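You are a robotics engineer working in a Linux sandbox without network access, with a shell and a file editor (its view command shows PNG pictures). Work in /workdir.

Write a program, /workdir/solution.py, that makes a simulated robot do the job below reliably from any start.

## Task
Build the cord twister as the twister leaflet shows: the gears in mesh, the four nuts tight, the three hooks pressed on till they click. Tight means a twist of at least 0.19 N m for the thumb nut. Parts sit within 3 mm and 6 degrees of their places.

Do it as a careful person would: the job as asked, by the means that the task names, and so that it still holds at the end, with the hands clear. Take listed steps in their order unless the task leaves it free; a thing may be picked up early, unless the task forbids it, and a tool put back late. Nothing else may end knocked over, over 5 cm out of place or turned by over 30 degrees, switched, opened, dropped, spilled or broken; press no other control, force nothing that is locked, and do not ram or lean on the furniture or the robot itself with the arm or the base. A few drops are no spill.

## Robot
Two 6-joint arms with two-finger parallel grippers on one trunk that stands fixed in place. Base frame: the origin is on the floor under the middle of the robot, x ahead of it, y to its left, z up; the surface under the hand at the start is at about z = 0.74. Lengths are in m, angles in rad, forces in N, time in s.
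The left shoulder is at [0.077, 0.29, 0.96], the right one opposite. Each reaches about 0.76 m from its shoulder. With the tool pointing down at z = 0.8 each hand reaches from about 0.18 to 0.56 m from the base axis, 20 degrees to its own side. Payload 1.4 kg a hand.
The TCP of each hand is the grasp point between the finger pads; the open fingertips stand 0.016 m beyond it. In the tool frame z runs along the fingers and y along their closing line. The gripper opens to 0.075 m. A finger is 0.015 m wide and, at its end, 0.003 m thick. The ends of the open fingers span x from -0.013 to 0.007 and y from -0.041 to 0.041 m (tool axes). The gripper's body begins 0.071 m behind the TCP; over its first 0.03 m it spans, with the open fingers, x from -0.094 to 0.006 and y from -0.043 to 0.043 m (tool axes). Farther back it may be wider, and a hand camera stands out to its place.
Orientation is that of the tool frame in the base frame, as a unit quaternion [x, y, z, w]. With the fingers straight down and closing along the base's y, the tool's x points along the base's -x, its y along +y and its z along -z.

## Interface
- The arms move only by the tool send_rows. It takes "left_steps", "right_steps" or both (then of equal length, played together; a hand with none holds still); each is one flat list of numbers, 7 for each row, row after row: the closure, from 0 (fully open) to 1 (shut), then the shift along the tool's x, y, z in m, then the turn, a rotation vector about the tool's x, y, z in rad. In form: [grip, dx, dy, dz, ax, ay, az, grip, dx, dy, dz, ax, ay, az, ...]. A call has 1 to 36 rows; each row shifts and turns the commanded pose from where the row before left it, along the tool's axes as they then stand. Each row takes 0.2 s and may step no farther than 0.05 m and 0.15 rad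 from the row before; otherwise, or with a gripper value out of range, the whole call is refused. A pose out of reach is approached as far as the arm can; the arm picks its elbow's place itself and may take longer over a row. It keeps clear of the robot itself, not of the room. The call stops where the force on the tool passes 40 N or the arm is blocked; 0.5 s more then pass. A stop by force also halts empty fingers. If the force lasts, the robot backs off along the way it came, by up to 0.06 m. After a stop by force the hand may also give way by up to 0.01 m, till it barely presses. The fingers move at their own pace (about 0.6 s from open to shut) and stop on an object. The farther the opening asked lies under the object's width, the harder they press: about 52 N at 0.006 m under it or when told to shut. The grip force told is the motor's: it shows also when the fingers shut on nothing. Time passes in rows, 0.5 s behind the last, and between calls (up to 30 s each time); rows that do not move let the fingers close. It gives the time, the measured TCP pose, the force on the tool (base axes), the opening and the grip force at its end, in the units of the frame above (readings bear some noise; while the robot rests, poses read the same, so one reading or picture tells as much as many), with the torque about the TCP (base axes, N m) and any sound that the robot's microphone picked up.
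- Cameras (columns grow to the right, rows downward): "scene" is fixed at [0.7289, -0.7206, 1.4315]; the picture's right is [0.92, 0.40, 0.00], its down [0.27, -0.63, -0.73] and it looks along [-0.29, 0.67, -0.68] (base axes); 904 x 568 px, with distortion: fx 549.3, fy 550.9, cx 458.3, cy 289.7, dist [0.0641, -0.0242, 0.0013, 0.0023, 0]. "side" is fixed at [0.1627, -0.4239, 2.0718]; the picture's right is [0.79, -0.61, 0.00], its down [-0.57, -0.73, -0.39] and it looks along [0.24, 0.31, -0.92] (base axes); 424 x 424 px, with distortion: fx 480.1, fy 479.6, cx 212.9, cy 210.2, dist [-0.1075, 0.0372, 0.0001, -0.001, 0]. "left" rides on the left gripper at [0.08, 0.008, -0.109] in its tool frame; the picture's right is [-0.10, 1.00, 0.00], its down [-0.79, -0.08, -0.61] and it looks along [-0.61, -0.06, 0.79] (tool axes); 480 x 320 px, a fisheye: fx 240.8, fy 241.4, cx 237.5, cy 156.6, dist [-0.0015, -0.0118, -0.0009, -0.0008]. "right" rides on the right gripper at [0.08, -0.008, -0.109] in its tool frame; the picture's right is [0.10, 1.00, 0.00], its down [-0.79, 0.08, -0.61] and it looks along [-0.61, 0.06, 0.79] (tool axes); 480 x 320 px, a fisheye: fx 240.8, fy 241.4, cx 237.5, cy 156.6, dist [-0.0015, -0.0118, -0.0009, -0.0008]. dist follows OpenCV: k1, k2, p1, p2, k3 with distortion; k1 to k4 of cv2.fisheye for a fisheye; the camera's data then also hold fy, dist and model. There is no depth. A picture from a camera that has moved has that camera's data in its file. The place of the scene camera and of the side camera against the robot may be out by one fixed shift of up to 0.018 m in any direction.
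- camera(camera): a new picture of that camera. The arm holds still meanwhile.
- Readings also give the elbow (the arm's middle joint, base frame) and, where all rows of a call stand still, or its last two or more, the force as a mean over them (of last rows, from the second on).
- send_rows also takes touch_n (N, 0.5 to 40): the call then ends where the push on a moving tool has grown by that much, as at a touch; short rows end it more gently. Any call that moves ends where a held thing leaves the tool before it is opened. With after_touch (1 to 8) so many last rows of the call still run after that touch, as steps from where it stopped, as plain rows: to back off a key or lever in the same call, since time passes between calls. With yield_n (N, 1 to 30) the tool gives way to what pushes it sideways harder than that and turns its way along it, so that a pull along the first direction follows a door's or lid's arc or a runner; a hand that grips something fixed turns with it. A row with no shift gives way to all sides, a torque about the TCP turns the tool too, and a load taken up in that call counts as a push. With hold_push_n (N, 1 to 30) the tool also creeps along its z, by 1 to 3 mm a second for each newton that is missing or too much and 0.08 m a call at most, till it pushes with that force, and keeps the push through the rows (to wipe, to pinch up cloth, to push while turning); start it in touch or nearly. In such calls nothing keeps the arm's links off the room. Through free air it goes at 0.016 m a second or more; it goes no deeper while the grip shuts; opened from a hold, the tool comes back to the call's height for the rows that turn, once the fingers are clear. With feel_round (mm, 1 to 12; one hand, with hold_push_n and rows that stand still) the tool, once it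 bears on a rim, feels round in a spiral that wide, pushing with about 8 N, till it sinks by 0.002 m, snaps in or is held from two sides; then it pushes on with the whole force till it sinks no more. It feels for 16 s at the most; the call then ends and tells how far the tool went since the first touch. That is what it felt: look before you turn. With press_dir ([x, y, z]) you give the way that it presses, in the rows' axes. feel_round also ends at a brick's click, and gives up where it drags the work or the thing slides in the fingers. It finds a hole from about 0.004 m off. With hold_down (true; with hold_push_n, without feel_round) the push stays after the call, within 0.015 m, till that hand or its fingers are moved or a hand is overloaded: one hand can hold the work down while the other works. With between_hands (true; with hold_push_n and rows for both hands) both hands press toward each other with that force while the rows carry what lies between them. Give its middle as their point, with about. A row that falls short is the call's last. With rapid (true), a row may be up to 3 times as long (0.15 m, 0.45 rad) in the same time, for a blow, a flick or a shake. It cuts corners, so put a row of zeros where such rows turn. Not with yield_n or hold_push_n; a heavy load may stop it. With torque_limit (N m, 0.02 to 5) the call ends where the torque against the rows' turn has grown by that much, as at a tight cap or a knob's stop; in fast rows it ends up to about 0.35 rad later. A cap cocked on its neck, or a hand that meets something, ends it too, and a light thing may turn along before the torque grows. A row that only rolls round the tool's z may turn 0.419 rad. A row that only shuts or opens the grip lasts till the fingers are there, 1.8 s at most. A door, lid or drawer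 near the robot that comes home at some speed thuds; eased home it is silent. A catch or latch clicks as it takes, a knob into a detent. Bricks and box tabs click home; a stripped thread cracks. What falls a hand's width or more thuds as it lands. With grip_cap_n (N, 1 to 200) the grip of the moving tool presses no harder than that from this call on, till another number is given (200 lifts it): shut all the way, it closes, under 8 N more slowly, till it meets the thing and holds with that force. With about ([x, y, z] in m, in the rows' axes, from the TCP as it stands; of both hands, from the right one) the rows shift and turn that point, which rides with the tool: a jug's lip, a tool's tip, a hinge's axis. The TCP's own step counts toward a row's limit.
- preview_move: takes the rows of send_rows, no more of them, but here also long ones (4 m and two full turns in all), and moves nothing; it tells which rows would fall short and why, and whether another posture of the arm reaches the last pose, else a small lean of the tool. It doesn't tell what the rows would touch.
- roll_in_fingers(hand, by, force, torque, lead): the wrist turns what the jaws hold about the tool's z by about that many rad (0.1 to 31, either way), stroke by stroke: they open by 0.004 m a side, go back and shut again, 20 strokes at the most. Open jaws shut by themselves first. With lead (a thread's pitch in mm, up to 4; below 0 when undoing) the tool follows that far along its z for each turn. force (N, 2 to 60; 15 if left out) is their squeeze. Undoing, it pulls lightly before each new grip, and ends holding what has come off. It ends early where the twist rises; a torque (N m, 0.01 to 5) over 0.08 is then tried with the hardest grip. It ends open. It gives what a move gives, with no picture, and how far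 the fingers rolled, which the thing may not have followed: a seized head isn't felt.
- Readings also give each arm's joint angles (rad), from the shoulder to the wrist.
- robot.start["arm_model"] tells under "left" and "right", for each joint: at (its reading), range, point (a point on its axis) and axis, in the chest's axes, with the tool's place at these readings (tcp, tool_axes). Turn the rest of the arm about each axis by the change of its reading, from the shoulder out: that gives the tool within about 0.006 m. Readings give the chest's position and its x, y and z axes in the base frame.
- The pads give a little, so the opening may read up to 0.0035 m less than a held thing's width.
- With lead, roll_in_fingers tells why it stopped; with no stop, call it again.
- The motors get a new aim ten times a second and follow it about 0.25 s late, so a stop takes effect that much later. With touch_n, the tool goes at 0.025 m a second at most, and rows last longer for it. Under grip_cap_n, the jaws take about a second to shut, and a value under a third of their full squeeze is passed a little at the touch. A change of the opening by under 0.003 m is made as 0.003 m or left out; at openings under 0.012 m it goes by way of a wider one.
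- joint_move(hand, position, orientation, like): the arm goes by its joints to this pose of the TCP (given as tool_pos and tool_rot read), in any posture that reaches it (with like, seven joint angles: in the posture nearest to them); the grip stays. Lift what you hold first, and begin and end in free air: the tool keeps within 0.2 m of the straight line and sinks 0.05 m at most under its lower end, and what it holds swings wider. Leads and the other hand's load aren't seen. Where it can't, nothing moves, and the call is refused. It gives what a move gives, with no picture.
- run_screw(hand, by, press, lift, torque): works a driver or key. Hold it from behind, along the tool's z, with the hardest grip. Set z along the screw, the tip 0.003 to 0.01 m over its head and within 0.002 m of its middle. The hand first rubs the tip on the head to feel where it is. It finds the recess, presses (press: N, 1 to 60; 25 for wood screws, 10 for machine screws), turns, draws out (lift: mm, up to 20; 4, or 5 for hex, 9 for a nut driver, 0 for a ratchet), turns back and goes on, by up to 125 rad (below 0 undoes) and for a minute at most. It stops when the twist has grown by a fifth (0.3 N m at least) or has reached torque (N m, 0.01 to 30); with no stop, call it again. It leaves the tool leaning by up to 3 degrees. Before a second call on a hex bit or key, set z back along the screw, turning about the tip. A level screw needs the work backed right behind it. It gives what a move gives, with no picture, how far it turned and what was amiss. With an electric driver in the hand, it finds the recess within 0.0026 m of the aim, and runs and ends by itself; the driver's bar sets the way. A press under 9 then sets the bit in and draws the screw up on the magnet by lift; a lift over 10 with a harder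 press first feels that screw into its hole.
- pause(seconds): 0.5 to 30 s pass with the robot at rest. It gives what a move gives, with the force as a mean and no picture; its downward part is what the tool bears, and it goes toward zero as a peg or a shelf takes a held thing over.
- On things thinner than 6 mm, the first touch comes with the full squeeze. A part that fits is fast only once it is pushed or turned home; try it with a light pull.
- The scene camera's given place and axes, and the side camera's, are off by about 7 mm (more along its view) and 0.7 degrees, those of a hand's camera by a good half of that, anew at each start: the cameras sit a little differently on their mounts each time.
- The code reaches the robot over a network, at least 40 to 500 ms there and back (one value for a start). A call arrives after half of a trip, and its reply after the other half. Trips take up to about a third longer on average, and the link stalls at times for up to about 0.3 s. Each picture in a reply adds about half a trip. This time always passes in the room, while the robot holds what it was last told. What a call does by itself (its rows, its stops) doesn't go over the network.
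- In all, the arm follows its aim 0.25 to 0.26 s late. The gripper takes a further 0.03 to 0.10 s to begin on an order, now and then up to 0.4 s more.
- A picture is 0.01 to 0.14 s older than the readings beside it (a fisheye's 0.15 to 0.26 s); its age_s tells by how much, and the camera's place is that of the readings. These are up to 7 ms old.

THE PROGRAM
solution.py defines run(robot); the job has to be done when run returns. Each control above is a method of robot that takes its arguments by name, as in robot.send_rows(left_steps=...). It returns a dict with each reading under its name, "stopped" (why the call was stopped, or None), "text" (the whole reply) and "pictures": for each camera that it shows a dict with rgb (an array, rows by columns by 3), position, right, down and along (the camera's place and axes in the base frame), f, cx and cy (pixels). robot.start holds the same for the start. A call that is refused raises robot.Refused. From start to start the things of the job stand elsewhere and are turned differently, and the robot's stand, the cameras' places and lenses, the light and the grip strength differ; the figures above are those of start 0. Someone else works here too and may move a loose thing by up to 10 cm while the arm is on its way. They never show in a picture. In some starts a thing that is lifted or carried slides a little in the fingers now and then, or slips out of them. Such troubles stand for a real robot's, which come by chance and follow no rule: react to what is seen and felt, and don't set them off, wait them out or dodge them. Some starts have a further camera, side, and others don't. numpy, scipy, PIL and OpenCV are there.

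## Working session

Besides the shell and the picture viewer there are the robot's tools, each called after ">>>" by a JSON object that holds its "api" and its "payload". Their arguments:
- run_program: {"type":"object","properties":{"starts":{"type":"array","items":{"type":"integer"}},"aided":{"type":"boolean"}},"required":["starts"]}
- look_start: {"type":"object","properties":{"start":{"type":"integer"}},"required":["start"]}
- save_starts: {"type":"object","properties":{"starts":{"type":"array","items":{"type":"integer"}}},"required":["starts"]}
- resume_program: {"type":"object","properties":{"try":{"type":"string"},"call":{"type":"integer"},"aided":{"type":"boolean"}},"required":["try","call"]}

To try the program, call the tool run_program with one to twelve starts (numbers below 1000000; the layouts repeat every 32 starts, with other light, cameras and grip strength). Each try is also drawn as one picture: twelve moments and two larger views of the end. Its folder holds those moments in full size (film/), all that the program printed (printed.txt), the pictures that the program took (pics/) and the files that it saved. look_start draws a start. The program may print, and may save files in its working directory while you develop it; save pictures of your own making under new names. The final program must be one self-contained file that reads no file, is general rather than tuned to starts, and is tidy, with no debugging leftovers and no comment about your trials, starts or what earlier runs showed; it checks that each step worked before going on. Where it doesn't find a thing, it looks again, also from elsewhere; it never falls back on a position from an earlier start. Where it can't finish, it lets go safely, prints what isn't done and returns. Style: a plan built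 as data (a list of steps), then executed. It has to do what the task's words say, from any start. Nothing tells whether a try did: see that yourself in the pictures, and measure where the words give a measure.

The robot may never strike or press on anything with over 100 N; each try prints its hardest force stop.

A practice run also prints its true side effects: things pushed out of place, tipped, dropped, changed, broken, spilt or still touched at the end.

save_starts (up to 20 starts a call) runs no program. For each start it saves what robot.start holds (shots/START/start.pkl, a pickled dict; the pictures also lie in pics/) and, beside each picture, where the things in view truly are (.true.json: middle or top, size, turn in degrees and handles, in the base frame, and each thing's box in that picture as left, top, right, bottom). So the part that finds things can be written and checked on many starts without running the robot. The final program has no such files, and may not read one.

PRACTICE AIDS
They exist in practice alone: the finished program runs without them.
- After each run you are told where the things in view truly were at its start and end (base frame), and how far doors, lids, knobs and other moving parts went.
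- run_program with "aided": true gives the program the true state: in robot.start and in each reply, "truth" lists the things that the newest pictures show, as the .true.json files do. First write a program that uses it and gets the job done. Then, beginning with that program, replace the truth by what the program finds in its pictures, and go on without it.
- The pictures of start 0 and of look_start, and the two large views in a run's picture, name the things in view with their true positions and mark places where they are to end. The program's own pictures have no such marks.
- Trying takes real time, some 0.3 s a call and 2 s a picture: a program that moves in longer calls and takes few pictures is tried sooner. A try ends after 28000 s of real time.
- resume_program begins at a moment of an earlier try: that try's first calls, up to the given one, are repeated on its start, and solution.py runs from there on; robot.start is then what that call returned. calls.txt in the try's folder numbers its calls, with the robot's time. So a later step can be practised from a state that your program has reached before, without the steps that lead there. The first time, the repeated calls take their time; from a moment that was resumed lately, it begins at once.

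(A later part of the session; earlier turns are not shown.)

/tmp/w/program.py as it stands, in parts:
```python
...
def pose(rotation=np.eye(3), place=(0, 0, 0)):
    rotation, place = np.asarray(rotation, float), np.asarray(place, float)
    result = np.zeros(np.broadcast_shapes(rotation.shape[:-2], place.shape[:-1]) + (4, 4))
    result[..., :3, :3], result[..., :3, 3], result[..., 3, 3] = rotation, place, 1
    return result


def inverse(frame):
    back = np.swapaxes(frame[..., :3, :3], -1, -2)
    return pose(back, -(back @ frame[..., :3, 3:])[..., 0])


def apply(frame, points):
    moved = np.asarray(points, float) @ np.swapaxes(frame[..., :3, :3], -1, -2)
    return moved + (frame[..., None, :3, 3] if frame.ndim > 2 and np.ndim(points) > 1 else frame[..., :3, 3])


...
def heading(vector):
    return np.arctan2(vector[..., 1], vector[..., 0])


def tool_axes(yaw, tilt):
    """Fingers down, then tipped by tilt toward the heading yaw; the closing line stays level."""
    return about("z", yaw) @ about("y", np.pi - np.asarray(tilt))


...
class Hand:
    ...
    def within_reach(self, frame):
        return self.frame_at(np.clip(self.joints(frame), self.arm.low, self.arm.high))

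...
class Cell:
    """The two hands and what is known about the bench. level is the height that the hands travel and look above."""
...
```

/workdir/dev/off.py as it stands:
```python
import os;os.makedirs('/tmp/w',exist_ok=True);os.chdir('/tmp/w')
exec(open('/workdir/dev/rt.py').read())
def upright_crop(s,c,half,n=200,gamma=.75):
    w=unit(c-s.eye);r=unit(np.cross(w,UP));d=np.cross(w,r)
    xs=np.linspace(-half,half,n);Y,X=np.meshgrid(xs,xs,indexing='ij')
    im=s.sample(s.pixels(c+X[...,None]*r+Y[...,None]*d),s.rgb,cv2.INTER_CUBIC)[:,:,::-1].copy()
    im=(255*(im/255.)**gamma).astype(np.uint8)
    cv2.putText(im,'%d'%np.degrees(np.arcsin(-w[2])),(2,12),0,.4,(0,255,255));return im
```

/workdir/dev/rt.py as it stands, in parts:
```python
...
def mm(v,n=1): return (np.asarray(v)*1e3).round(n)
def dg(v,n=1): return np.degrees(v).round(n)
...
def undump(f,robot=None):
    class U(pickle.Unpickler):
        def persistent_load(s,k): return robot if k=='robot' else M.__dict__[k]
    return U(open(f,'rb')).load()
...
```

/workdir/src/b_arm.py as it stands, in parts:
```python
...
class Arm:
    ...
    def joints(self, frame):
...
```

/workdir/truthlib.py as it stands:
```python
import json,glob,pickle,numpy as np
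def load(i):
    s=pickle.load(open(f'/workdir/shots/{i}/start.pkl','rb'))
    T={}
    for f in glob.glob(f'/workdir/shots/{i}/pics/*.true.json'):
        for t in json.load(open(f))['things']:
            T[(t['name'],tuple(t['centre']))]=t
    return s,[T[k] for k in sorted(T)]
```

View /workdir/v/m.png

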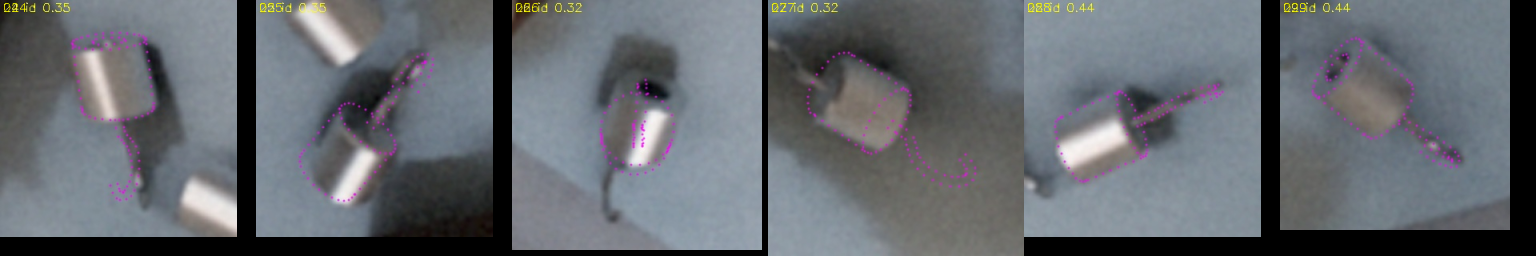

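>>> {"api": "run_program", "payload": {"starts": [5,0,9,10,13,16], "aided": true}}

```text
start 5: the program ran to its end; ended at 349 s after 165 calls; force stops 0; side effects: none; picture: runs/029_start5/film.png
truly, at the start (base frame, m): drive gear middle [0.539, 0.395, 0.783], turned 103.0 degrees; small gear middle [0.415, 0.29, 0.8], turned -90.0 degrees; small gear middle [0.355, 0.29, 0.8], turned -90.0 degrees; small gear middle [0.295, 0.29, 0.8], turned -90.0 degrees; spacer middle [0.373, -0.033, 0.766], turned 15.0 degrees; spacer middle [0.323, -0.025, 0.766], turned -96.0 degrees; spacer middle [0.312, -0.184, 0.766], turned 34.0 degrees; spacer middle [0.307, -0.138, 0.766], turned 159.0 degrees; gear cover middle [0.472, -0.107, 0.775], turned -90.0 degrees; thumb nut middle [0.322, 0.023, 0.755], turned -70.0 degrees; thumb nut middle [0.229, 0.132, 0.751], turned 63.0 degrees; thumb nut middle [0.341, -0.265, 0.747], turned 42.0 degrees; thumb nut middle [0.396, -0.224, 0.747], turned -178.0 degrees; strand hook middle [0.257, 0.218, 0.756], turned 117.0 degrees; strand hook middle [0.284, 0.355, 0.756], turned -38.0 degrees; strand hook middle [0.274, 0.396, 0.756], turned 25.0 degrees
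truly, at the end (base frame, m): drive gear middle [0.539, 0.395, 0.783], turned 103.0 degrees; small gear middle [0.415, 0.29, 0.8], turned -90.0 degrees; small gear middle [0.355, 0.29, 0.8], turned -90.0 degrees; small gear middle [0.295, 0.29, 0.8], turned -90.0 degrees; spacer middle [0.373, -0.033, 0.766], turned 15.0 degrees; spacer middle [0.323, -0.025, 0.766], turned -96.0 degrees; spacer middle [0.312, -0.184, 0.766], turned 34.0 degrees; spacer middle [0.307, -0.138, 0.766], turned 159.0 degrees; gear cover middle [0.472, -0.107, 0.775], turned -90.0 degrees; thumb nut middle [0.322, 0.023, 0.755], turned -70.0 degrees; thumb nut middle [0.229, 0.132, 0.751], turned 63.0 degrees; thumb nut middle [0.341, -0.265, 0.747], turned 42.0 degrees; thumb nut middle [0.396, -0.224, 0.747], turned -178.0 degrees; strand hook middle [0.257, 0.218, 0.756], turned 117.0 degrees; strand hook middle [0.284, 0.355, 0.756], turned -38.0 degrees; strand hook middle [0.274, 0.396, 0.756], turned 25.0 degrees
#18 find the base: the right hand did not get to its place: out of reach
#163 set the drive gear in: no hand can bring a drive gear to its place
#163 set the drive gear in: no hand can bring a drive gear to its place
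#163 set the drive gear in: no hand can bring a drive gear to its place
#163 set the drive gear in: no hand can bring a drive gear to its place
#163 set the drive gear in: no hand can bring a drive gear to its place
#163 set the drive gear in: no hand can bring a drive gear to its place
left 20 set the drive gear in [] calls 165 real 273 cpu 51

start 0: the program ran to its end; ended at 1133 s after 690 calls; force stops 0; side effects: twister spacer is still touched; picture: runs/029_start0/film.png
truly, at the start (base frame, m): drive gear middle [0.637, 0.277, 0.783], turned -48.0 degrees; small gear middle [0.515, 0.14, 0.8], turned -90.0 degrees; small gear middle [0.455, 0.14, 0.8], turned -90.0 degrees; small gear middle [0.395, 0.14, 0.8], turned -90.0 degrees; spacer middle [0.677, -0.11, 0.758], turned 127.0 degrees; spacer middle [0.359, 0.049, 0.766], turned -117.0 degrees; spacer middle [0.396, -0.399, 0.758], turned -148.0 degrees; spacer middle [0.342, -0.395, 0.758], turned 29.0 degrees; gear cover middle [0.572, -0.257, 0.775], turned -90.0 degrees; thumb nut middle [0.406, 0.077, 0.755], turned -73.0 degrees; thumb nut middle [0.499, -0.155, 0.755], turned -48.0 degrees; thumb nut middle [0.428, -0.299, 0.755], turned -90.0 degrees; thumb nut middle [0.588, -0.422, 0.747], turned -23.0 degrees; strand hook middle [0.363, 0.289, 0.75], turned 6.0 degrees; strand hook middle [0.518, 0.192, 0.756], turned -30.0 degrees; strand hook middle [0.352, 0.196, 0.756], turned 113.0 degrees
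truly, at the end (base frame, m): drive gear middle [0.539, -0.035, 0.791], turned 152.0 degrees; small gear middle [0.58, -0.033, 0.805], turned -146.0 degrees; small gear middle [0.518, 0.0, 0.805], turned -130.0 degrees; small gear middle [0.519, -0.07, 0.805], turned -107.0 degrees; spacer middle [0.612, 0.039, 0.832], turned 148.0 degrees; spacer middle [0.359, 0.049, 0.766], turned -117.0 degrees; spacer middle [0.396, -0.399, 0.758], turned -148.0 degrees; spacer middle [0.342, -0.395, 0.758], turned 29.0 degrees; gear cover middle [0.572, -0.257, 0.775], turned -90.0 degrees; thumb nut middle [0.406, 0.077, 0.755], turned -73.0 degrees; thumb nut middle [0.499, -0.155, 0.755], turned -48.0 degrees; thumb nut middle [0.428, -0.299, 0.755], turned -90.0 degrees; thumb nut middle [0.588, -0.422, 0.747], turned -23.0 degrees; strand hook middle [0.363, 0.289, 0.75], turned 5.0 degrees; strand hook middle [0.518, 0.192, 0.756], turned -30.0 degrees; strand hook middle [0.352, 0.196, 0.756], turned 113.0 degrees
#15 find the base: the right hand did not get to its place: out of reach
#31 find the base: the right hand did not get to its place: out of reach
#218 set the drive gear in: the fingers closed to 0 mm on the drive gear
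#241 set the drive gear in: the drive gear is not between the fingers
#327 set the drive gear in: the drive gear does not go into its place
#416 set the drive gear in: a drive gear is nowhere to be seen
#667 slide spacer 1 on: the spacer is not in its place
#680 slide spacer 1 on: the right hand finds no free way
#681 slide spacer 1 on: the right hand finds no free way
#682 slide spacer 1 on: the right hand finds no free way
#683 slide spacer 1 on: the right hand finds no free way
#684 slide spacer 1 on: the right hand finds no free way
#685 clear: the right hand finds no free way
#686 clear: the right hand finds no free way
#687 clear: the right hand finds no free way
#688 clear: the right hand finds no free way
#689 clear: the right hand finds no free way
#690 clear: the right hand finds no free way
left 16 slide spacer 1 on ['jig', 'jig', 'jig', 'jig', 'jig', 'jig', 'jig', 'jig', 'jig', 'jig', 'jig', 'jig', 'jig', 'jig', 'jig', 'jig', 'jig'] calls 690 real 1027 cpu 129

start 9: the program ran to its end; ended at 907 s after 523 calls; force stops 0; side effects: none; picture: runs/029_start9/film.png
truly, at the start (base frame, m): drive gear middle [0.658, 0.221, 0.783], turned -180.0 degrees; small gear middle [0.515, 0.14, 0.8], turned -90.0 degrees; small gear middle [0.455, 0.14, 0.8], turned -90.0 degrees; small gear middle [0.395, 0.14, 0.8], turned -90.0 degrees; spacer middle [0.362, 0.072, 0.766], turned 110.0 degrees; spacer middle [0.47, -0.137, 0.766], turned 103.0 degrees; spacer middle [0.583, -0.395, 0.758], turned -35.0 degrees; spacer middle [0.371, -0.393, 0.758], turned 51.0 degrees; gear cover middle [0.572, -0.257, 0.775], turned -90.0 degrees; thumb nut middle [0.349, 0.114, 0.755], turned -101.0 degrees; thumb nut middle [0.377, -0.131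, 0.755], turned 73.0 degrees; thumb nut middle [0.486, -0.267, 0.755], turned 60.0 degrees; thumb nut middle [0.421, -0.41, 0.747], turned -14.0 degrees; strand hook middle [0.375, 0.005, 0.756], turned -152.0 degrees; strand hook middle [0.424, 0.194, 0.756], turned 178.0 degrees; strand hook middle [0.531, 0.267, 0.756], turned 33.0 degrees
truly, at the end (base frame, m): drive gear middle [0.54, -0.035, 0.791], turned -72.0 degrees; small gear middle [0.58, -0.035, 0.805], turned -105.0 degrees; small gear middle [0.52, -0.001, 0.805], turned -113.0 degrees; small gear middle [0.519, -0.07, 0.805], turned -126.0 degrees; spacer middle [0.7, -0.097, 0.748], turned -15.0 degrees; spacer middle [0.599, 0.022, 0.796], turned 63.0 degrees; spacer middle [0.583, -0.395, 0.758], turned -35.0 degrees; spacer middle [0.371, -0.393, 0.758], turned 51.0 degrees; gear cover middle [0.572, -0.257, 0.775], turned -90.0 degrees; thumb nut middle [0.349, 0.114, 0.755], turned -101.0 degrees; thumb nut middle [0.377, -0.131, 0.755], turned 73.0 degrees; thumb nut middle [0.486, -0.267, 0.755], turned 60.0 degrees; thumb nut middle [0.421, -0.41, 0.747], turned -14.0 degrees; strand hook middle [0.375, 0.005, 0.756], turned -152.0 degrees; strand hook middle [0.424, 0.194, 0.756], turned 178.0 degrees; strand hook middle [0.535, 0.27, 0.756], turned 34.0 degrees
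#162 set the drive gear in: the left hand finds no free way
#463 slide spacer 2 on: the spacer is not in its place
#473 slide spacer 2 on: the right hand finds no free way
#522 slide spacer 2 on: the right hand finds no free way
#522 slide spacer 2 on: the right hand finds no free way
#522 slide spacer 2 on: the right hand finds no free way
#522 slide spacer 2 on: the right hand finds no free way
#523 clear: the right hand finds no free way
#523 clear: the right hand finds no free way
#523 clear: the right hand finds no free way
#523 clear: the right hand finds no free way
#523 clear: the right hand finds no free way
#523 clear: the right hand finds no free way
left 15 slide spacer 2 on ['jig', 'jig', 'jig', 'jig', 'jig'] calls 523 real 797 cpu 97

start 10: the program ran to its end; ended at 306 s after 145 calls; force stops 0; side effects: none; picture: runs/029_start10/film.png
truly, at the start (base frame, m): drive gear middle [0.364, 0.048, 0.783], turned 148.0 degrees; small gear middle [0.515, 0.19, 0.8], turned -90.0 degrees; small gear middle [0.455, 0.19, 0.8], turned -90.0 degrees; small gear middle [0.395, 0.19, 0.8], turned -90.0 degrees; spacer middle [0.355, -0.016, 0.766], turned 148.0 degrees; spacer middle [0.675, -0.13, 0.758], turned -152.0 degrees; spacer middle [0.458, -0.348, 0.758], turned 106.0 degrees; spacer middle [0.409, -0.381, 0.758], turned 97.0 degrees; gear cover middle [0.572, -0.207, 0.775], turned -90.0 degrees; thumb nut middle [0.549, 0.13, 0.755], turned 112.0 degrees; thumb nut middle [0.38, -0.074, 0.755], turned 136.0 degrees; thumb nut middle [0.433, -0.261, 0.755], turned 105.0 degrees; thumb nut middle [0.507, -0.324, 0.747], turned 155.0 degrees; strand hook middle [0.539, 0.262, 0.756], turned -100.0 degrees; strand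 hook middle [0.592, 0.298, 0.756], turned 41.0 degrees; strand hook middle [0.605, 0.227, 0.756], turned 133.0 degrees
truly, at the end (base frame, m): drive gear middle [0.364, 0.048, 0.783], turned 148.0 degrees; small gear middle [0.515, 0.19, 0.8], turned -90.0 degrees; small gear middle [0.455, 0.19, 0.8], turned -90.0 degrees; small gear middle [0.395, 0.19, 0.8], turned -90.0 degrees; spacer middle [0.355, -0.016, 0.766], turned 148.0 degrees; spacer middle [0.675, -0.13, 0.758], turned -152.0 degrees; spacer middle [0.458, -0.348, 0.758], turned 106.0 degrees; spacer middle [0.409, -0.381, 0.758], turned 97.0 degrees; gear cover middle [0.572, -0.207, 0.775], turned -90.0 degrees; thumb nut middle [0.549, 0.13, 0.755], turned 112.0 degrees; thumb nut middle [0.38, -0.074, 0.755], turned 136.0 degrees; thumb nut middle [0.433, -0.261, 0.755], turned 105.0 degrees; thumb nut middle [0.507, -0.324, 0.747], turned 155.0 degrees; strand hook middle [0.539, 0.262, 0.756], turned -100.0 degrees; strand hook middle [0.592, 0.298, 0.756], turned 41.0 degrees; strand hook middle [0.605, 0.227, 0.756], turned 133.0 degrees
#143 set the drive gear in: no hand can bring a drive gear to its place
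#143 set the drive gear in: no hand can bring a drive gear to its place
#143 set the drive gear in: no hand can bring a drive gear to its place
#143 set the drive gear in: no hand can bring a drive gear to its place
#143 set the drive gear in: no hand can bring a drive gear to its place
#143 set the drive gear in: no hand can bring a drive gear to its place
left 20 set the drive gear in [] calls 145 real 249 cpu 52

start 13: the program ran to its end; ended at 843 s after 414 calls; force stops 2, the hardest at 56 N; side effects: none; picture: runs/029_start13/film.png
truly, at the start (base frame, m): drive gear middle [0.594, 0.423, 0.783], turned 25.0 degrees; small gear middle [0.515, 0.29, 0.8], turned -90.0 degrees; small gear middle [0.455, 0.29, 0.8], turned -90.0 degrees; small gear middle [0.395, 0.29, 0.8], turned -90.0 degrees; spacer middle [0.516, 0.002, 0.766], turned -41.0 degrees; spacer middle [0.447, -0.002, 0.766], turned -73.0 degrees; spacer middle [0.372, -0.152, 0.766], turned 77.0 degrees; spacer middle [0.547, -0.274, 0.758], turned 95.0 degrees; gear cover middle [0.572, -0.107, 0.775], turned -90.0 degrees; thumb nut middle [0.356, 0.083, 0.755], turned 90.0 degrees; thumb nut middle [0.344, 0.142, 0.755], turned 18.0 degrees; thumb nut middle [0.368, -0.2, 0.755], turned -74.0 degrees; thumb nut middle [0.661, -0.092, 0.755], turned -2.0 degrees; strand hook middle [0.377, 0.446, 0.75], turned -18.0 degrees; strand hook middle [0.347, 0.387, 0.756], turned -35.0 degrees; strand hook middle [0.584, 0.369, 0.756], turned -97.0 degrees
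truly, at the end (base frame, m): drive gear middle [0.54, 0.115, 0.791], turned 26.0 degrees; small gear middle [0.702, 0.11, 0.754], turned -13.0 degrees; small gear middle [0.638, 0.094, 0.767], turned -111.0 degrees; small gear middle [0.581, 0.115, 0.805], turned 128.0 degrees; spacer middle [0.516, 0.002, 0.766], turned -41.0 degrees; spacer middle [0.447, -0.002, 0.766], turned -73.0 degrees; spacer middle [0.372, -0.152, 0.766], turned 77.0 degrees; spacer middle [0.547, -0.274, 0.758], turned 95.0 degrees; gear cover middle [0.572, -0.107, 0.775], turned -90.0 degrees; thumb nut middle [0.356, 0.083, 0.755], turned 90.0 degrees; thumb nut middle [0.344, 0.142, 0.755], turned 18.0 degrees; thumb nut middle [0.368, -0.2, 0.755], turned -74.0 degrees; thumb nut middle [0.661, -0.092, 0.755], turned -2.0 degrees; strand hook middle [0.377, 0.446, 0.75], turned -18.0 degrees; strand hook middle [0.347, 0.387, 0.756], turned -35.0 degrees; strand hook middle [0.585, 0.369, 0.756], turned -97.0 degrees
#249 mesh small gear 1: the small gear is not in its place
#287 mesh small gear 1: the small gear is not in its place
#313 mesh small gear 1: the left hand was stopped: stopped in row 6 (left hand): the force on the tool passed its limit at 52 N (the readings are from after the stop); the commanded pose is now the measured one
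#359 mesh small gear 1: the left hand was stopped: stopped in row 6 (left hand): the force on the tool passed its limit at 56 N (the readings are from after the stop); the commanded pose is now the measured one
#412 mesh small gear 2: no hand can bring a small gear to its place
#412 mesh small gear 2: no hand can bring a small gear to its place
#412 mesh small gear 2: no hand can bring a small gear to its place
#412 mesh small gear 2: no hand can bring a small gear to its place
#412 mesh small gear 2: no hand can bring a small gear to its place
#412 mesh small gear 2: no hand can bring a small gear to its place
left 18 mesh small gear 2 ['jig', 'jig', 'jig', 'jig', 'jig', 'jig', 'jig', 'jig', 'jig', 'jig', 'jig'] calls 414 real 725 cpu 104

start 16: the program ran to its end; ended at 60 s after 42 calls; force stops 0; side effects: none; picture: runs/029_start16/film.png
truly, at the start (base frame, m): drive gear middle [0.542, 0.418, 0.783], turned 140.0 degrees; small gear middle [0.465, 0.34, 0.8], turned -90.0 degrees; small gear middle [0.405, 0.34, 0.8], turned -90.0 degrees; small gear middle [0.345, 0.34, 0.8], turned -90.0 degrees; spacer middle [0.399, 0.291, 0.766], turned -178.0 degrees; spacer middle [0.275, 0.059, 0.758], turned -73.0 degrees; spacer middle [0.295, -0.079, 0.766], turned -68.0 degrees; spacer middle [0.428, -0.13, 0.766], turned 104.0 degrees; gear cover middle [0.522, -0.057, 0.775], turned -90.0 degrees; thumb nut middle [0.448, 0.05, 0.755], turned -66.0 degrees; thumb nut middle [0.291, -0.002, 0.755], turned -173.0 degrees; thumb nut middle [0.609, -0.048, 0.755], turned 114.0 degrees; thumb nut middle [0.352, -0.168, 0.748], turned -150.0 degrees; strand hook middle [0.447, 0.511, 0.748], turned 99.0 degrees; strand hook middle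 [0.393, 0.411, 0.756], turned 21.0 degrees; strand hook middle [0.539, 0.552, 0.749], turned -102.0 degrees
truly, at the end (base frame, m): drive gear middle [0.542, 0.418, 0.783], turned 140.0 degrees; small gear middle [0.465, 0.34, 0.8], turned -90.0 degrees; small gear middle [0.405, 0.34, 0.8], turned -90.0 degrees; small gear middle [0.345, 0.34, 0.8], turned -90.0 degrees; spacer middle [0.399, 0.291, 0.766], turned -178.0 degrees; spacer middle [0.275, 0.059, 0.758], turned -73.0 degrees; spacer middle [0.295, -0.079, 0.766], turned -68.0 degrees; spacer middle [0.428, -0.13, 0.766], turned 104.0 degrees; gear cover middle [0.522, -0.057, 0.775], turned -90.0 degrees; thumb nut middle [0.448, 0.05, 0.755], turned -66.0 degrees; thumb nut middle [0.291, -0.002, 0.755], turned -173.0 degrees; thumb nut middle [0.609, -0.048, 0.755], turned 114.0 degrees; thumb nut middle [0.352, -0.168, 0.748], turned -150.0 degrees; strand hook middle [0.447, 0.511, 0.748], turned 99.0 degrees; strand hook middle [0.393, 0.411, 0.756], turned 21.0 degrees; strand hook middle [0.539, 0.552, 0.749], turned -102.0 degrees
#6 find the base: the left hand did not get to its place: out of reach
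#13 find the base: the left hand did not get to its place: out of reach
#19 find the base: the left hand did not get to its place: out of reach
#26 find the base: the left hand did not get to its place: out of reach
#32 find the base: the left hand did not get to its place: out of reach
#38 find the base: the left hand did not get to its place: out of reach
left 22 find the base [] calls 42 real 33 cpu 1
```

```bash
cd /workdir; cut -c1-330 runs/029_start16/log.txt | sed -n 2,9p;  cut -c1-330 runs/029_start0/log.txt | sed -n 14,16p; cat > dev/t34.py <<'EOF'
exec(open('/workdir/dev/off.py').read())
import truthlib
for i in (0,16,5,9):
    st,_=truthlib.load(i);c=Cell(type('r',(),{'start':st}))
    for hand in c.hands:
        x,y,tilt=OVERVIEWS[0][1];eye = np.array([x, y * np.sign(hand.arm.root[1]), 1.06]);axes = tool_axes(0.3 * heading(eye - hand.arm.root), tilt * DEG)
        F=pose(axes, eye - axes @ hand.mount[:3, 3]);print(i,hand.side,mm(hand.mount[:3,3]),mm(F[:3,3]),dg(hand.joints(F)),mm(hand.within_reach(F)[:3,3]))
print(dg(hand.arm.low),dg(hand.arm.high))
EOF
python dev/t34.py; grep -h "out of reach" runs/029*/log.txt | grep -o "joint.*" | sort | uniq -c | sort -rn | head
```

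```text
#1 t=3.0 send_rows r 12  p=[ 279.6 -426.5  979.2] F=[-2.1, 0.8, -1.3] T=[-0.03, 0.01, 0.01] w=75.0 g=0.0 
#2 t=4.9 send_rows l 6  p=[276.3 379.8 933.6] F=[-0.8, -0.6, 0.4] T=[0.01, -0.01, 0.01] w=75.0 g=0.2 
#3 camera left
#4 t=7.5 send_rows l 9  p=[539.1 405.8 962.9] F=[-2.8, -1.5, -1.9] T=[0.08, -0.29, 0.01] w=75.0 g=0.1 
#5 t=8.3 send_rows l 4  p=[545.4 406.4 962.1] F=[1.0, 0.6, -1.9] T=[0.14, -0.48, 0.0] w=75.0 g=0.0 left hand out of reach, approached as far as the arm can: row 1 (row 1: joint 4 at its end (1 is at the shoulder); short by 0.003 m and 0.017 rad)
#6 t=9.1 send_rows l 4  p=[539.7 405.3 965.3] F=[-4.3, -1.2, -3.2] T=[0.14, -0.45, 0.02] w=75.0 g=0.0 left hand out of reach, approached as far as the arm can: row 1 (row 1: joint 4 at its end (1 is at the shoulder); short by 0.018 m and 0.087 rad)
!!! find the base: the left hand did not get to its place: out of reach
#7 t=11.1 send_rows l 10  p=[273.7 380.5 971. ] F=[0.0, 0.0, 0.7] T=[0.03, -0.13, 0.03] w=75.0 g=0.0 left hand out of reach, approached as far as the arm can: row 7 (row 7: joint 4 at its end (1 is at the shoulder); short by 0.029 m and 0.052 rad)
#13 t=19.8 send_rows r 9  p=[ 530.9 -399.3  953.7] F=[-3.0, 0.5, -1.8] T=[-0.01, -0.17, -0.01] w=74.9 g=0.0 
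#14 t=21.2 send_rows r 4  p=[ 543.7 -405.2  955.2] F=[-3.8, 1.1, -2.5] T=[-0.08, -0.37, -0.01] w=74.9 g=0.1 
#15 t=22.1 send_rows r 4  p=[ 523.9 -401.8  952.3] F=[0.7, -0.5, -1.6] T=[-0.03, -0.25, 0.01] w=74.9 g=0.1 right hand out of reach, approached as far as the arm can: row 1 (row 1: joint 4 at its end (1 is at the shoulder); short by 0.009 m and 0.052 rad)
0 left [  79.2    8.2 -109.5] [520.6 399.9 969.4] [12.1 52.9 28.9 86.3 -1.5  7.3] [523.  400.5 965.8]
0 right [  80.8   -7.9 -109. ] [ 522.  -400.4  970.2] [-12.1  54.4  25.8  87.9   1.5  -7.3] [ 523.  -400.6  953.8]
16 left [  79.6    7.4 -109.5] [520.9 400.8 969.4] [12.2 53.2 28.3 86.6 -1.6  7.4] [523.1 401.3 963.1]
16 right [  80.3   -7.2 -109. ] [ 521.4 -401.   970.1] [-12.2  53.9  26.8  87.4   1.6  -7.4] [ 523.  -401.4  957.6]
5 left [  79.5    7.4 -109.6] [520.8 400.7 969.4] [12.2 53.1 28.5 86.5 -1.6  7.4] [523.1 401.2 964.1]
5 right [  80.3   -7.7 -109.2] [ 521.5 -400.5  969.8] [-12.2  53.8  27.   87.3   1.6  -7.3] [ 523.2 -400.9  958.2]
9 left [  79.9    8.7 -109.5] [521.3 399.6 969.5] [12.  53.3 28.  86.7 -1.5  7.2] [523.4 400.  962.3]
9 right [  80.2   -8.6 -108.9] [ 521.5 -399.6  970.2] [-12.   53.8  27.   87.3   1.5  -7.2] [ 523.2 -400.   958.6]
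[-114.6  -85.1   29.8  -85.1  -85.1 -115.1] [114.6 115.1 172.1  85.1  85.1 115.1]
      3 joint 4 at its end (1 is at the shoulder); short by 0.006 m and 0.035 rad)
      2 joint 4 at its end (1 is at the shoulder); short by 0.009 m and 0.052 rad)
      2 joint 4 at its end (1 is at the shoulder); short by 0.007 m and 0.052 rad)
      1 joint 4 at its end (1 is at the shoulder); short by 0.029 m and 0.052 rad)
      1 joint 4 at its end (1 is at the shoulder); short by 0.023 m and 0.087 rad)
      1 joint 4 at its end (1 is at the shoulder); short by 0.018 m and 0.087 rad)
      1 joint 4 at its end (1 is at the shoulder); short by 0.018 m and 0.035 rad)
      1 joint 4 at its end (1 is at the shoulder); short by 0.017 m and 0.105 rad)
      1 joint 4 at its end (1 is at the shoulder); short by 0.017 m and 0.07 rad)
      1 joint 4 at its end (1 is at the shoulder); short by 0.015 m and 0.035 rad)
```

```bash
cd /workdir; cat > dev/t35.py <<'EOF'
exec(open('/workdir/dev/off.py').read())
for i in (5,10,0,9,13):
    c=undump(f'/workdir/runs/029_start{i}/cp_2.pkl');B=inverse(c.base.frame)
    print(i,[(mm(apply(B@b.frame,b.shape.skin).min(0),0),mm(apply(B@b.frame,b.shape.skin).max(0),0)) for b in c.fixtures[7:]])
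EOF
python dev/t35.py; for i in 5 10 0 9 13; do grep IDENT runs/029_start$i/log.txt | head -19 | awk '{ $1="";print }' | sed 's/asked \[[^]]*\]//' | grep 'hook\|cover\|sc 0.[0-4]' | cut -c1-130; echo; done
```

```text
5 [(array([ 186., -241.,  -36.]), array([412., 190., 240.])), (array([ 160., -470.,  -38.]), array([ 238., -292.,   17.]))]
10 [(array([ 172., -195.,  -36.]), array([441., 254., 240.])), (array([ 160., -454.,  -38.]), array([ 238., -296.,   17.]))]
0 [(array([ 191., -163.,  -36.]), array([418., 268., 240.])), (array([ 164., -450.,  -38.]), array([ 238., -296.,   17.]))]
9 [(array([ 177., -180.,  -36.]), array([389., 244., 240.])), (array([ 164., -448.,  -38.]), array([ 238., -294.,   17.]))]
13 [(array([ 187., -147.,  -36.]), array([428., 291., 240.])), (array([ 156., -454.,  -38.]), array([ 238., -290.,   17.]))]
 ov[0, 1] cover at [ 471. -112. 773.]  sc 0.75 tilt 0.0 head -58.0 2.1s TRUE [1. 5. 2.] tilt 0 yaw -90.0
 ov[2, 3] cover at [ 471. -112. 773.]  sc 0.75 tilt 0.0 head -59.0 1.9s TRUE [1. 5. 2.] tilt 0 yaw -90.0
 ov[18, 19] thumb nut at [229. 128. 749.]  sc 0.36 tilt 50.0 head -176.0 1.6s TRUE [-0. 4. 2.] tilt 54 yaw 63.0
 ov[28, 29] hook at [286. 354. 754.]  sc 0.44 tilt 88.0 head 50.0 1.8s TRUE [-2. 1. 2.] tilt 90 yaw -38.0
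 ov[30, 31] hook at [278. 396. 754.]  sc 0.51 tilt 90.0 head 114.0 1.6s TRUE [-4. 0. 2.] tilt 90 yaw 25.0
 ov[32, 33] hook at [259. 215. 756.]  sc 0.53 tilt 90.0 head -154.0 1.7s TRUE [-2. 3. -0.] tilt 90 yaw 117.0

 ov[0, 1] cover at [ 582. -211. 774.]  sc 0.80 tilt 0.0 head 145.0 1.9s TRUE [-10. 4. 1.] tilt 0 yaw -90.0
 ov[2, 3] cover at [ 582. -211. 774.]  sc 0.80 tilt 0.0 head 145.0 1.6s TRUE [-10. 4. 1.] tilt 0 yaw -90.0
 ov[28, 29] hook at [616. 224. 753.]  sc 0.68 tilt 89.0 head -136.0 1.7s TRUE [-11. 3. 3.] tilt 90 yaw 133.0
 ov[30, 31] hook at [601. 297. 757.]  sc 0.49 tilt 96.0 head 129.0 1.6s TRUE [-9. 1. -1.] tilt 90 yaw 41.0
 ov[32, 33] hook at [546. 262. 755.]  sc 0.58 tilt 90.0 head -9.0 1.7s TRUE [-7. -0. 1.] tilt 90 yaw -100.0

 ov[0, 1] cover at [ 573. -258. 773.]  sc 0.82 tilt 0.0 head 11.0 1.8s TRUE [-1. 1. 2.] tilt 0 yaw -90.0
 ov[2, 3] cover at [ 573. -258. 773.]  sc 0.82 tilt 0.0 head 10.0 1.6s TRUE [-1. 1. 2.] tilt 0 yaw -90.0
 ov[4, 5] drive gear at [650. 287. 767.]  sc 0.28 tilt 123.0 head 142.0 3.7s TRUE [-13. -10. 16.] tilt 0 yaw -48.0
 ov[28, 29] hook at [517. 194. 753.]  sc 0.64 tilt 90.0 head 59.0 1.6s TRUE [ 1. -2. 3.] tilt 90 yaw -30.0
 ov[30, 31] hook at [360. 292. 746.]  sc 0.55 tilt 90.0 head -83.0 1.3s TRUE [ 3. -3. 4.] tilt 87 yaw 6.0
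 ov[32, 33] hook at [351. 200. 753.]  sc 0.54 tilt 89.0 head -157.0 1.4s TRUE [ 1. -4. 3.] tilt 90 yaw 113.0
 ov[38, 39] drive gear at [625. 275. 771.]  sc 0.00 tilt 56.0 head 83.0 3.2s TRUE [ 7. -39. -0.] tilt 54 yaw 172.0

 ov[0, 1] cover at [ 580. -263. 775.]  sc 0.84 tilt 0.0 head 127.0 1.7s TRUE [-8. 6. 0.] tilt 0 yaw -90.0
 ov[2, 3] cover at [ 580. -263. 775.]  sc 0.84 tilt 0.0 head 127.0 1.7s TRUE [-8. 6. 0.] tilt 0 yaw -90.0
 ov[28, 29] hook at [382. 5. 758.]  sc 0.49 tilt 89.0 head -64.0 1.9s TRUE [-7. 0. -2.] tilt 90 yaw -152.0
 ov[30, 31] hook at [433. 192. 754.]  sc 0.51 tilt 87.0 head -94.0 1.7s TRUE [-9. 2. 2.] tilt 90 yaw 178.0
 ov[32, 33] hook at [433. 193. 756.]  sc 0.54 tilt 89.0 head -91.0 1.9s TRUE [-9. 1. 0.] tilt 90 yaw 178.0

 ov[0, 1] cover at [ 566. -104. 774.]  sc 0.82 tilt 0.0 head 97.0 1.6s TRUE [ 6. -3. 1.] tilt 0 yaw -90.0
 ov[2, 3] cover at [ 566. -104. 774.]  sc 0.81 tilt 0.0 head 97.0 1.6s TRUE [ 6. -3. 1.] tilt 0 yaw -90.0
 ov[4, 5] drive gear at [587. 450. 759.]  sc 0.24 tilt 107.0 head 83.0 3.4s TRUE [ 7. -27. 24.] tilt 0 yaw 25.0
 ov[28, 29] hook at [367. 456. 747.]  sc 0.54 tilt 89.0 head -107.0 1.3s TRUE [ 10. -10. 3.] tilt 88 yaw -18.0
 ov[30, 31] hook at [338. 391. 754.]  sc 0.58 tilt 90.0 head 53.0 1.4s TRUE [ 9. -4. 2.] tilt 90 yaw -35.0
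 ov[32, 33] hook at [575. 378. 754.]  sc 0.48 tilt 90.0 head -5.0 1.5s TRUE [ 9. -9. 2.] tilt 90 yaw -97.0
 ov[56, 57] small gear at [585. 148. 805.]  sc 0.35 tilt 129.0 head -180.0 2.9s TRUE [ 21. -44. -5.] tilt 38 yaw -106.0
```

```bash
cd /workdir; wc -l src/*.py dev/*.py; ls; ls runs | tail -20
```

```text
   114 src/a_head.py
    61 src/b_arm.py
   122 src/c_shape.py
    61 src/d_parts.py
   176 src/e_vision.py
   218 src/f_hand.py
    73 src/g_space.py
    76 src/h_calibrate.py
   213 src/i_grasp.py
   153 src/j_find.py
   139 src/k_cell.py
   107 src/l_finder.py
   141 src/m_handle.py
   269 src/n_build.py
    43 src/z_plan.py
   704 dev/_all.py
    20 dev/chk.py
     5 dev/d0.py
    91 dev/e0.py
    73 dev/h.py
    31 dev/lib.py
     8 dev/off.py
    83 dev/rt.py
    12 dev/t1.py
    18 dev/t10.py
    24 dev/t11.py
    16 dev/t12.py
    20 dev/t13.py
    62 dev/t14.py
    29 dev/t15.py
     7 dev/t16.py
    35 dev/t17.py
     7 dev/t18.py
    33 dev/t19.py
    26 dev/t2.py
    20 dev/t20.py
     7 dev/t21.py
    12 dev/t22.py
    13 dev/t23.py
    21 dev/t24.py
    44 dev/t25.py
    12 dev/t26.py
     6 dev/t27.py
    15 dev/t28.py
    19 dev/t29.py
    58 dev/t3.py
    13 dev/t30.py
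    17 dev/t31.py
    27 dev/t32.py
     9 dev/t33.py
     8 dev/t34.py
     4 dev/t35.py
    53 dev/t4.py
    17 dev/t5.py
    63 dev/t6.py
    20 dev/t7.py
    13 dev/t8.py
     7 dev/t9.py
    31 dev/v0.py
    43 dev/x1.py
    31 dev/xlib.py
  3853 total
__pycache__
bak
dev
kin0.py
mont.py
pics
runs
shots
solution.py
src
start0
truthlib.py
v
022_start29
022_start8
023_start2
024_start2
025_start2
026_start18
026_start23
026_start24
026_start26
026_start27
026_start6
027_start26
028_start0
028_start5
029_start0
029_start10
029_start13
029_start16
029_start5
029_start9
```

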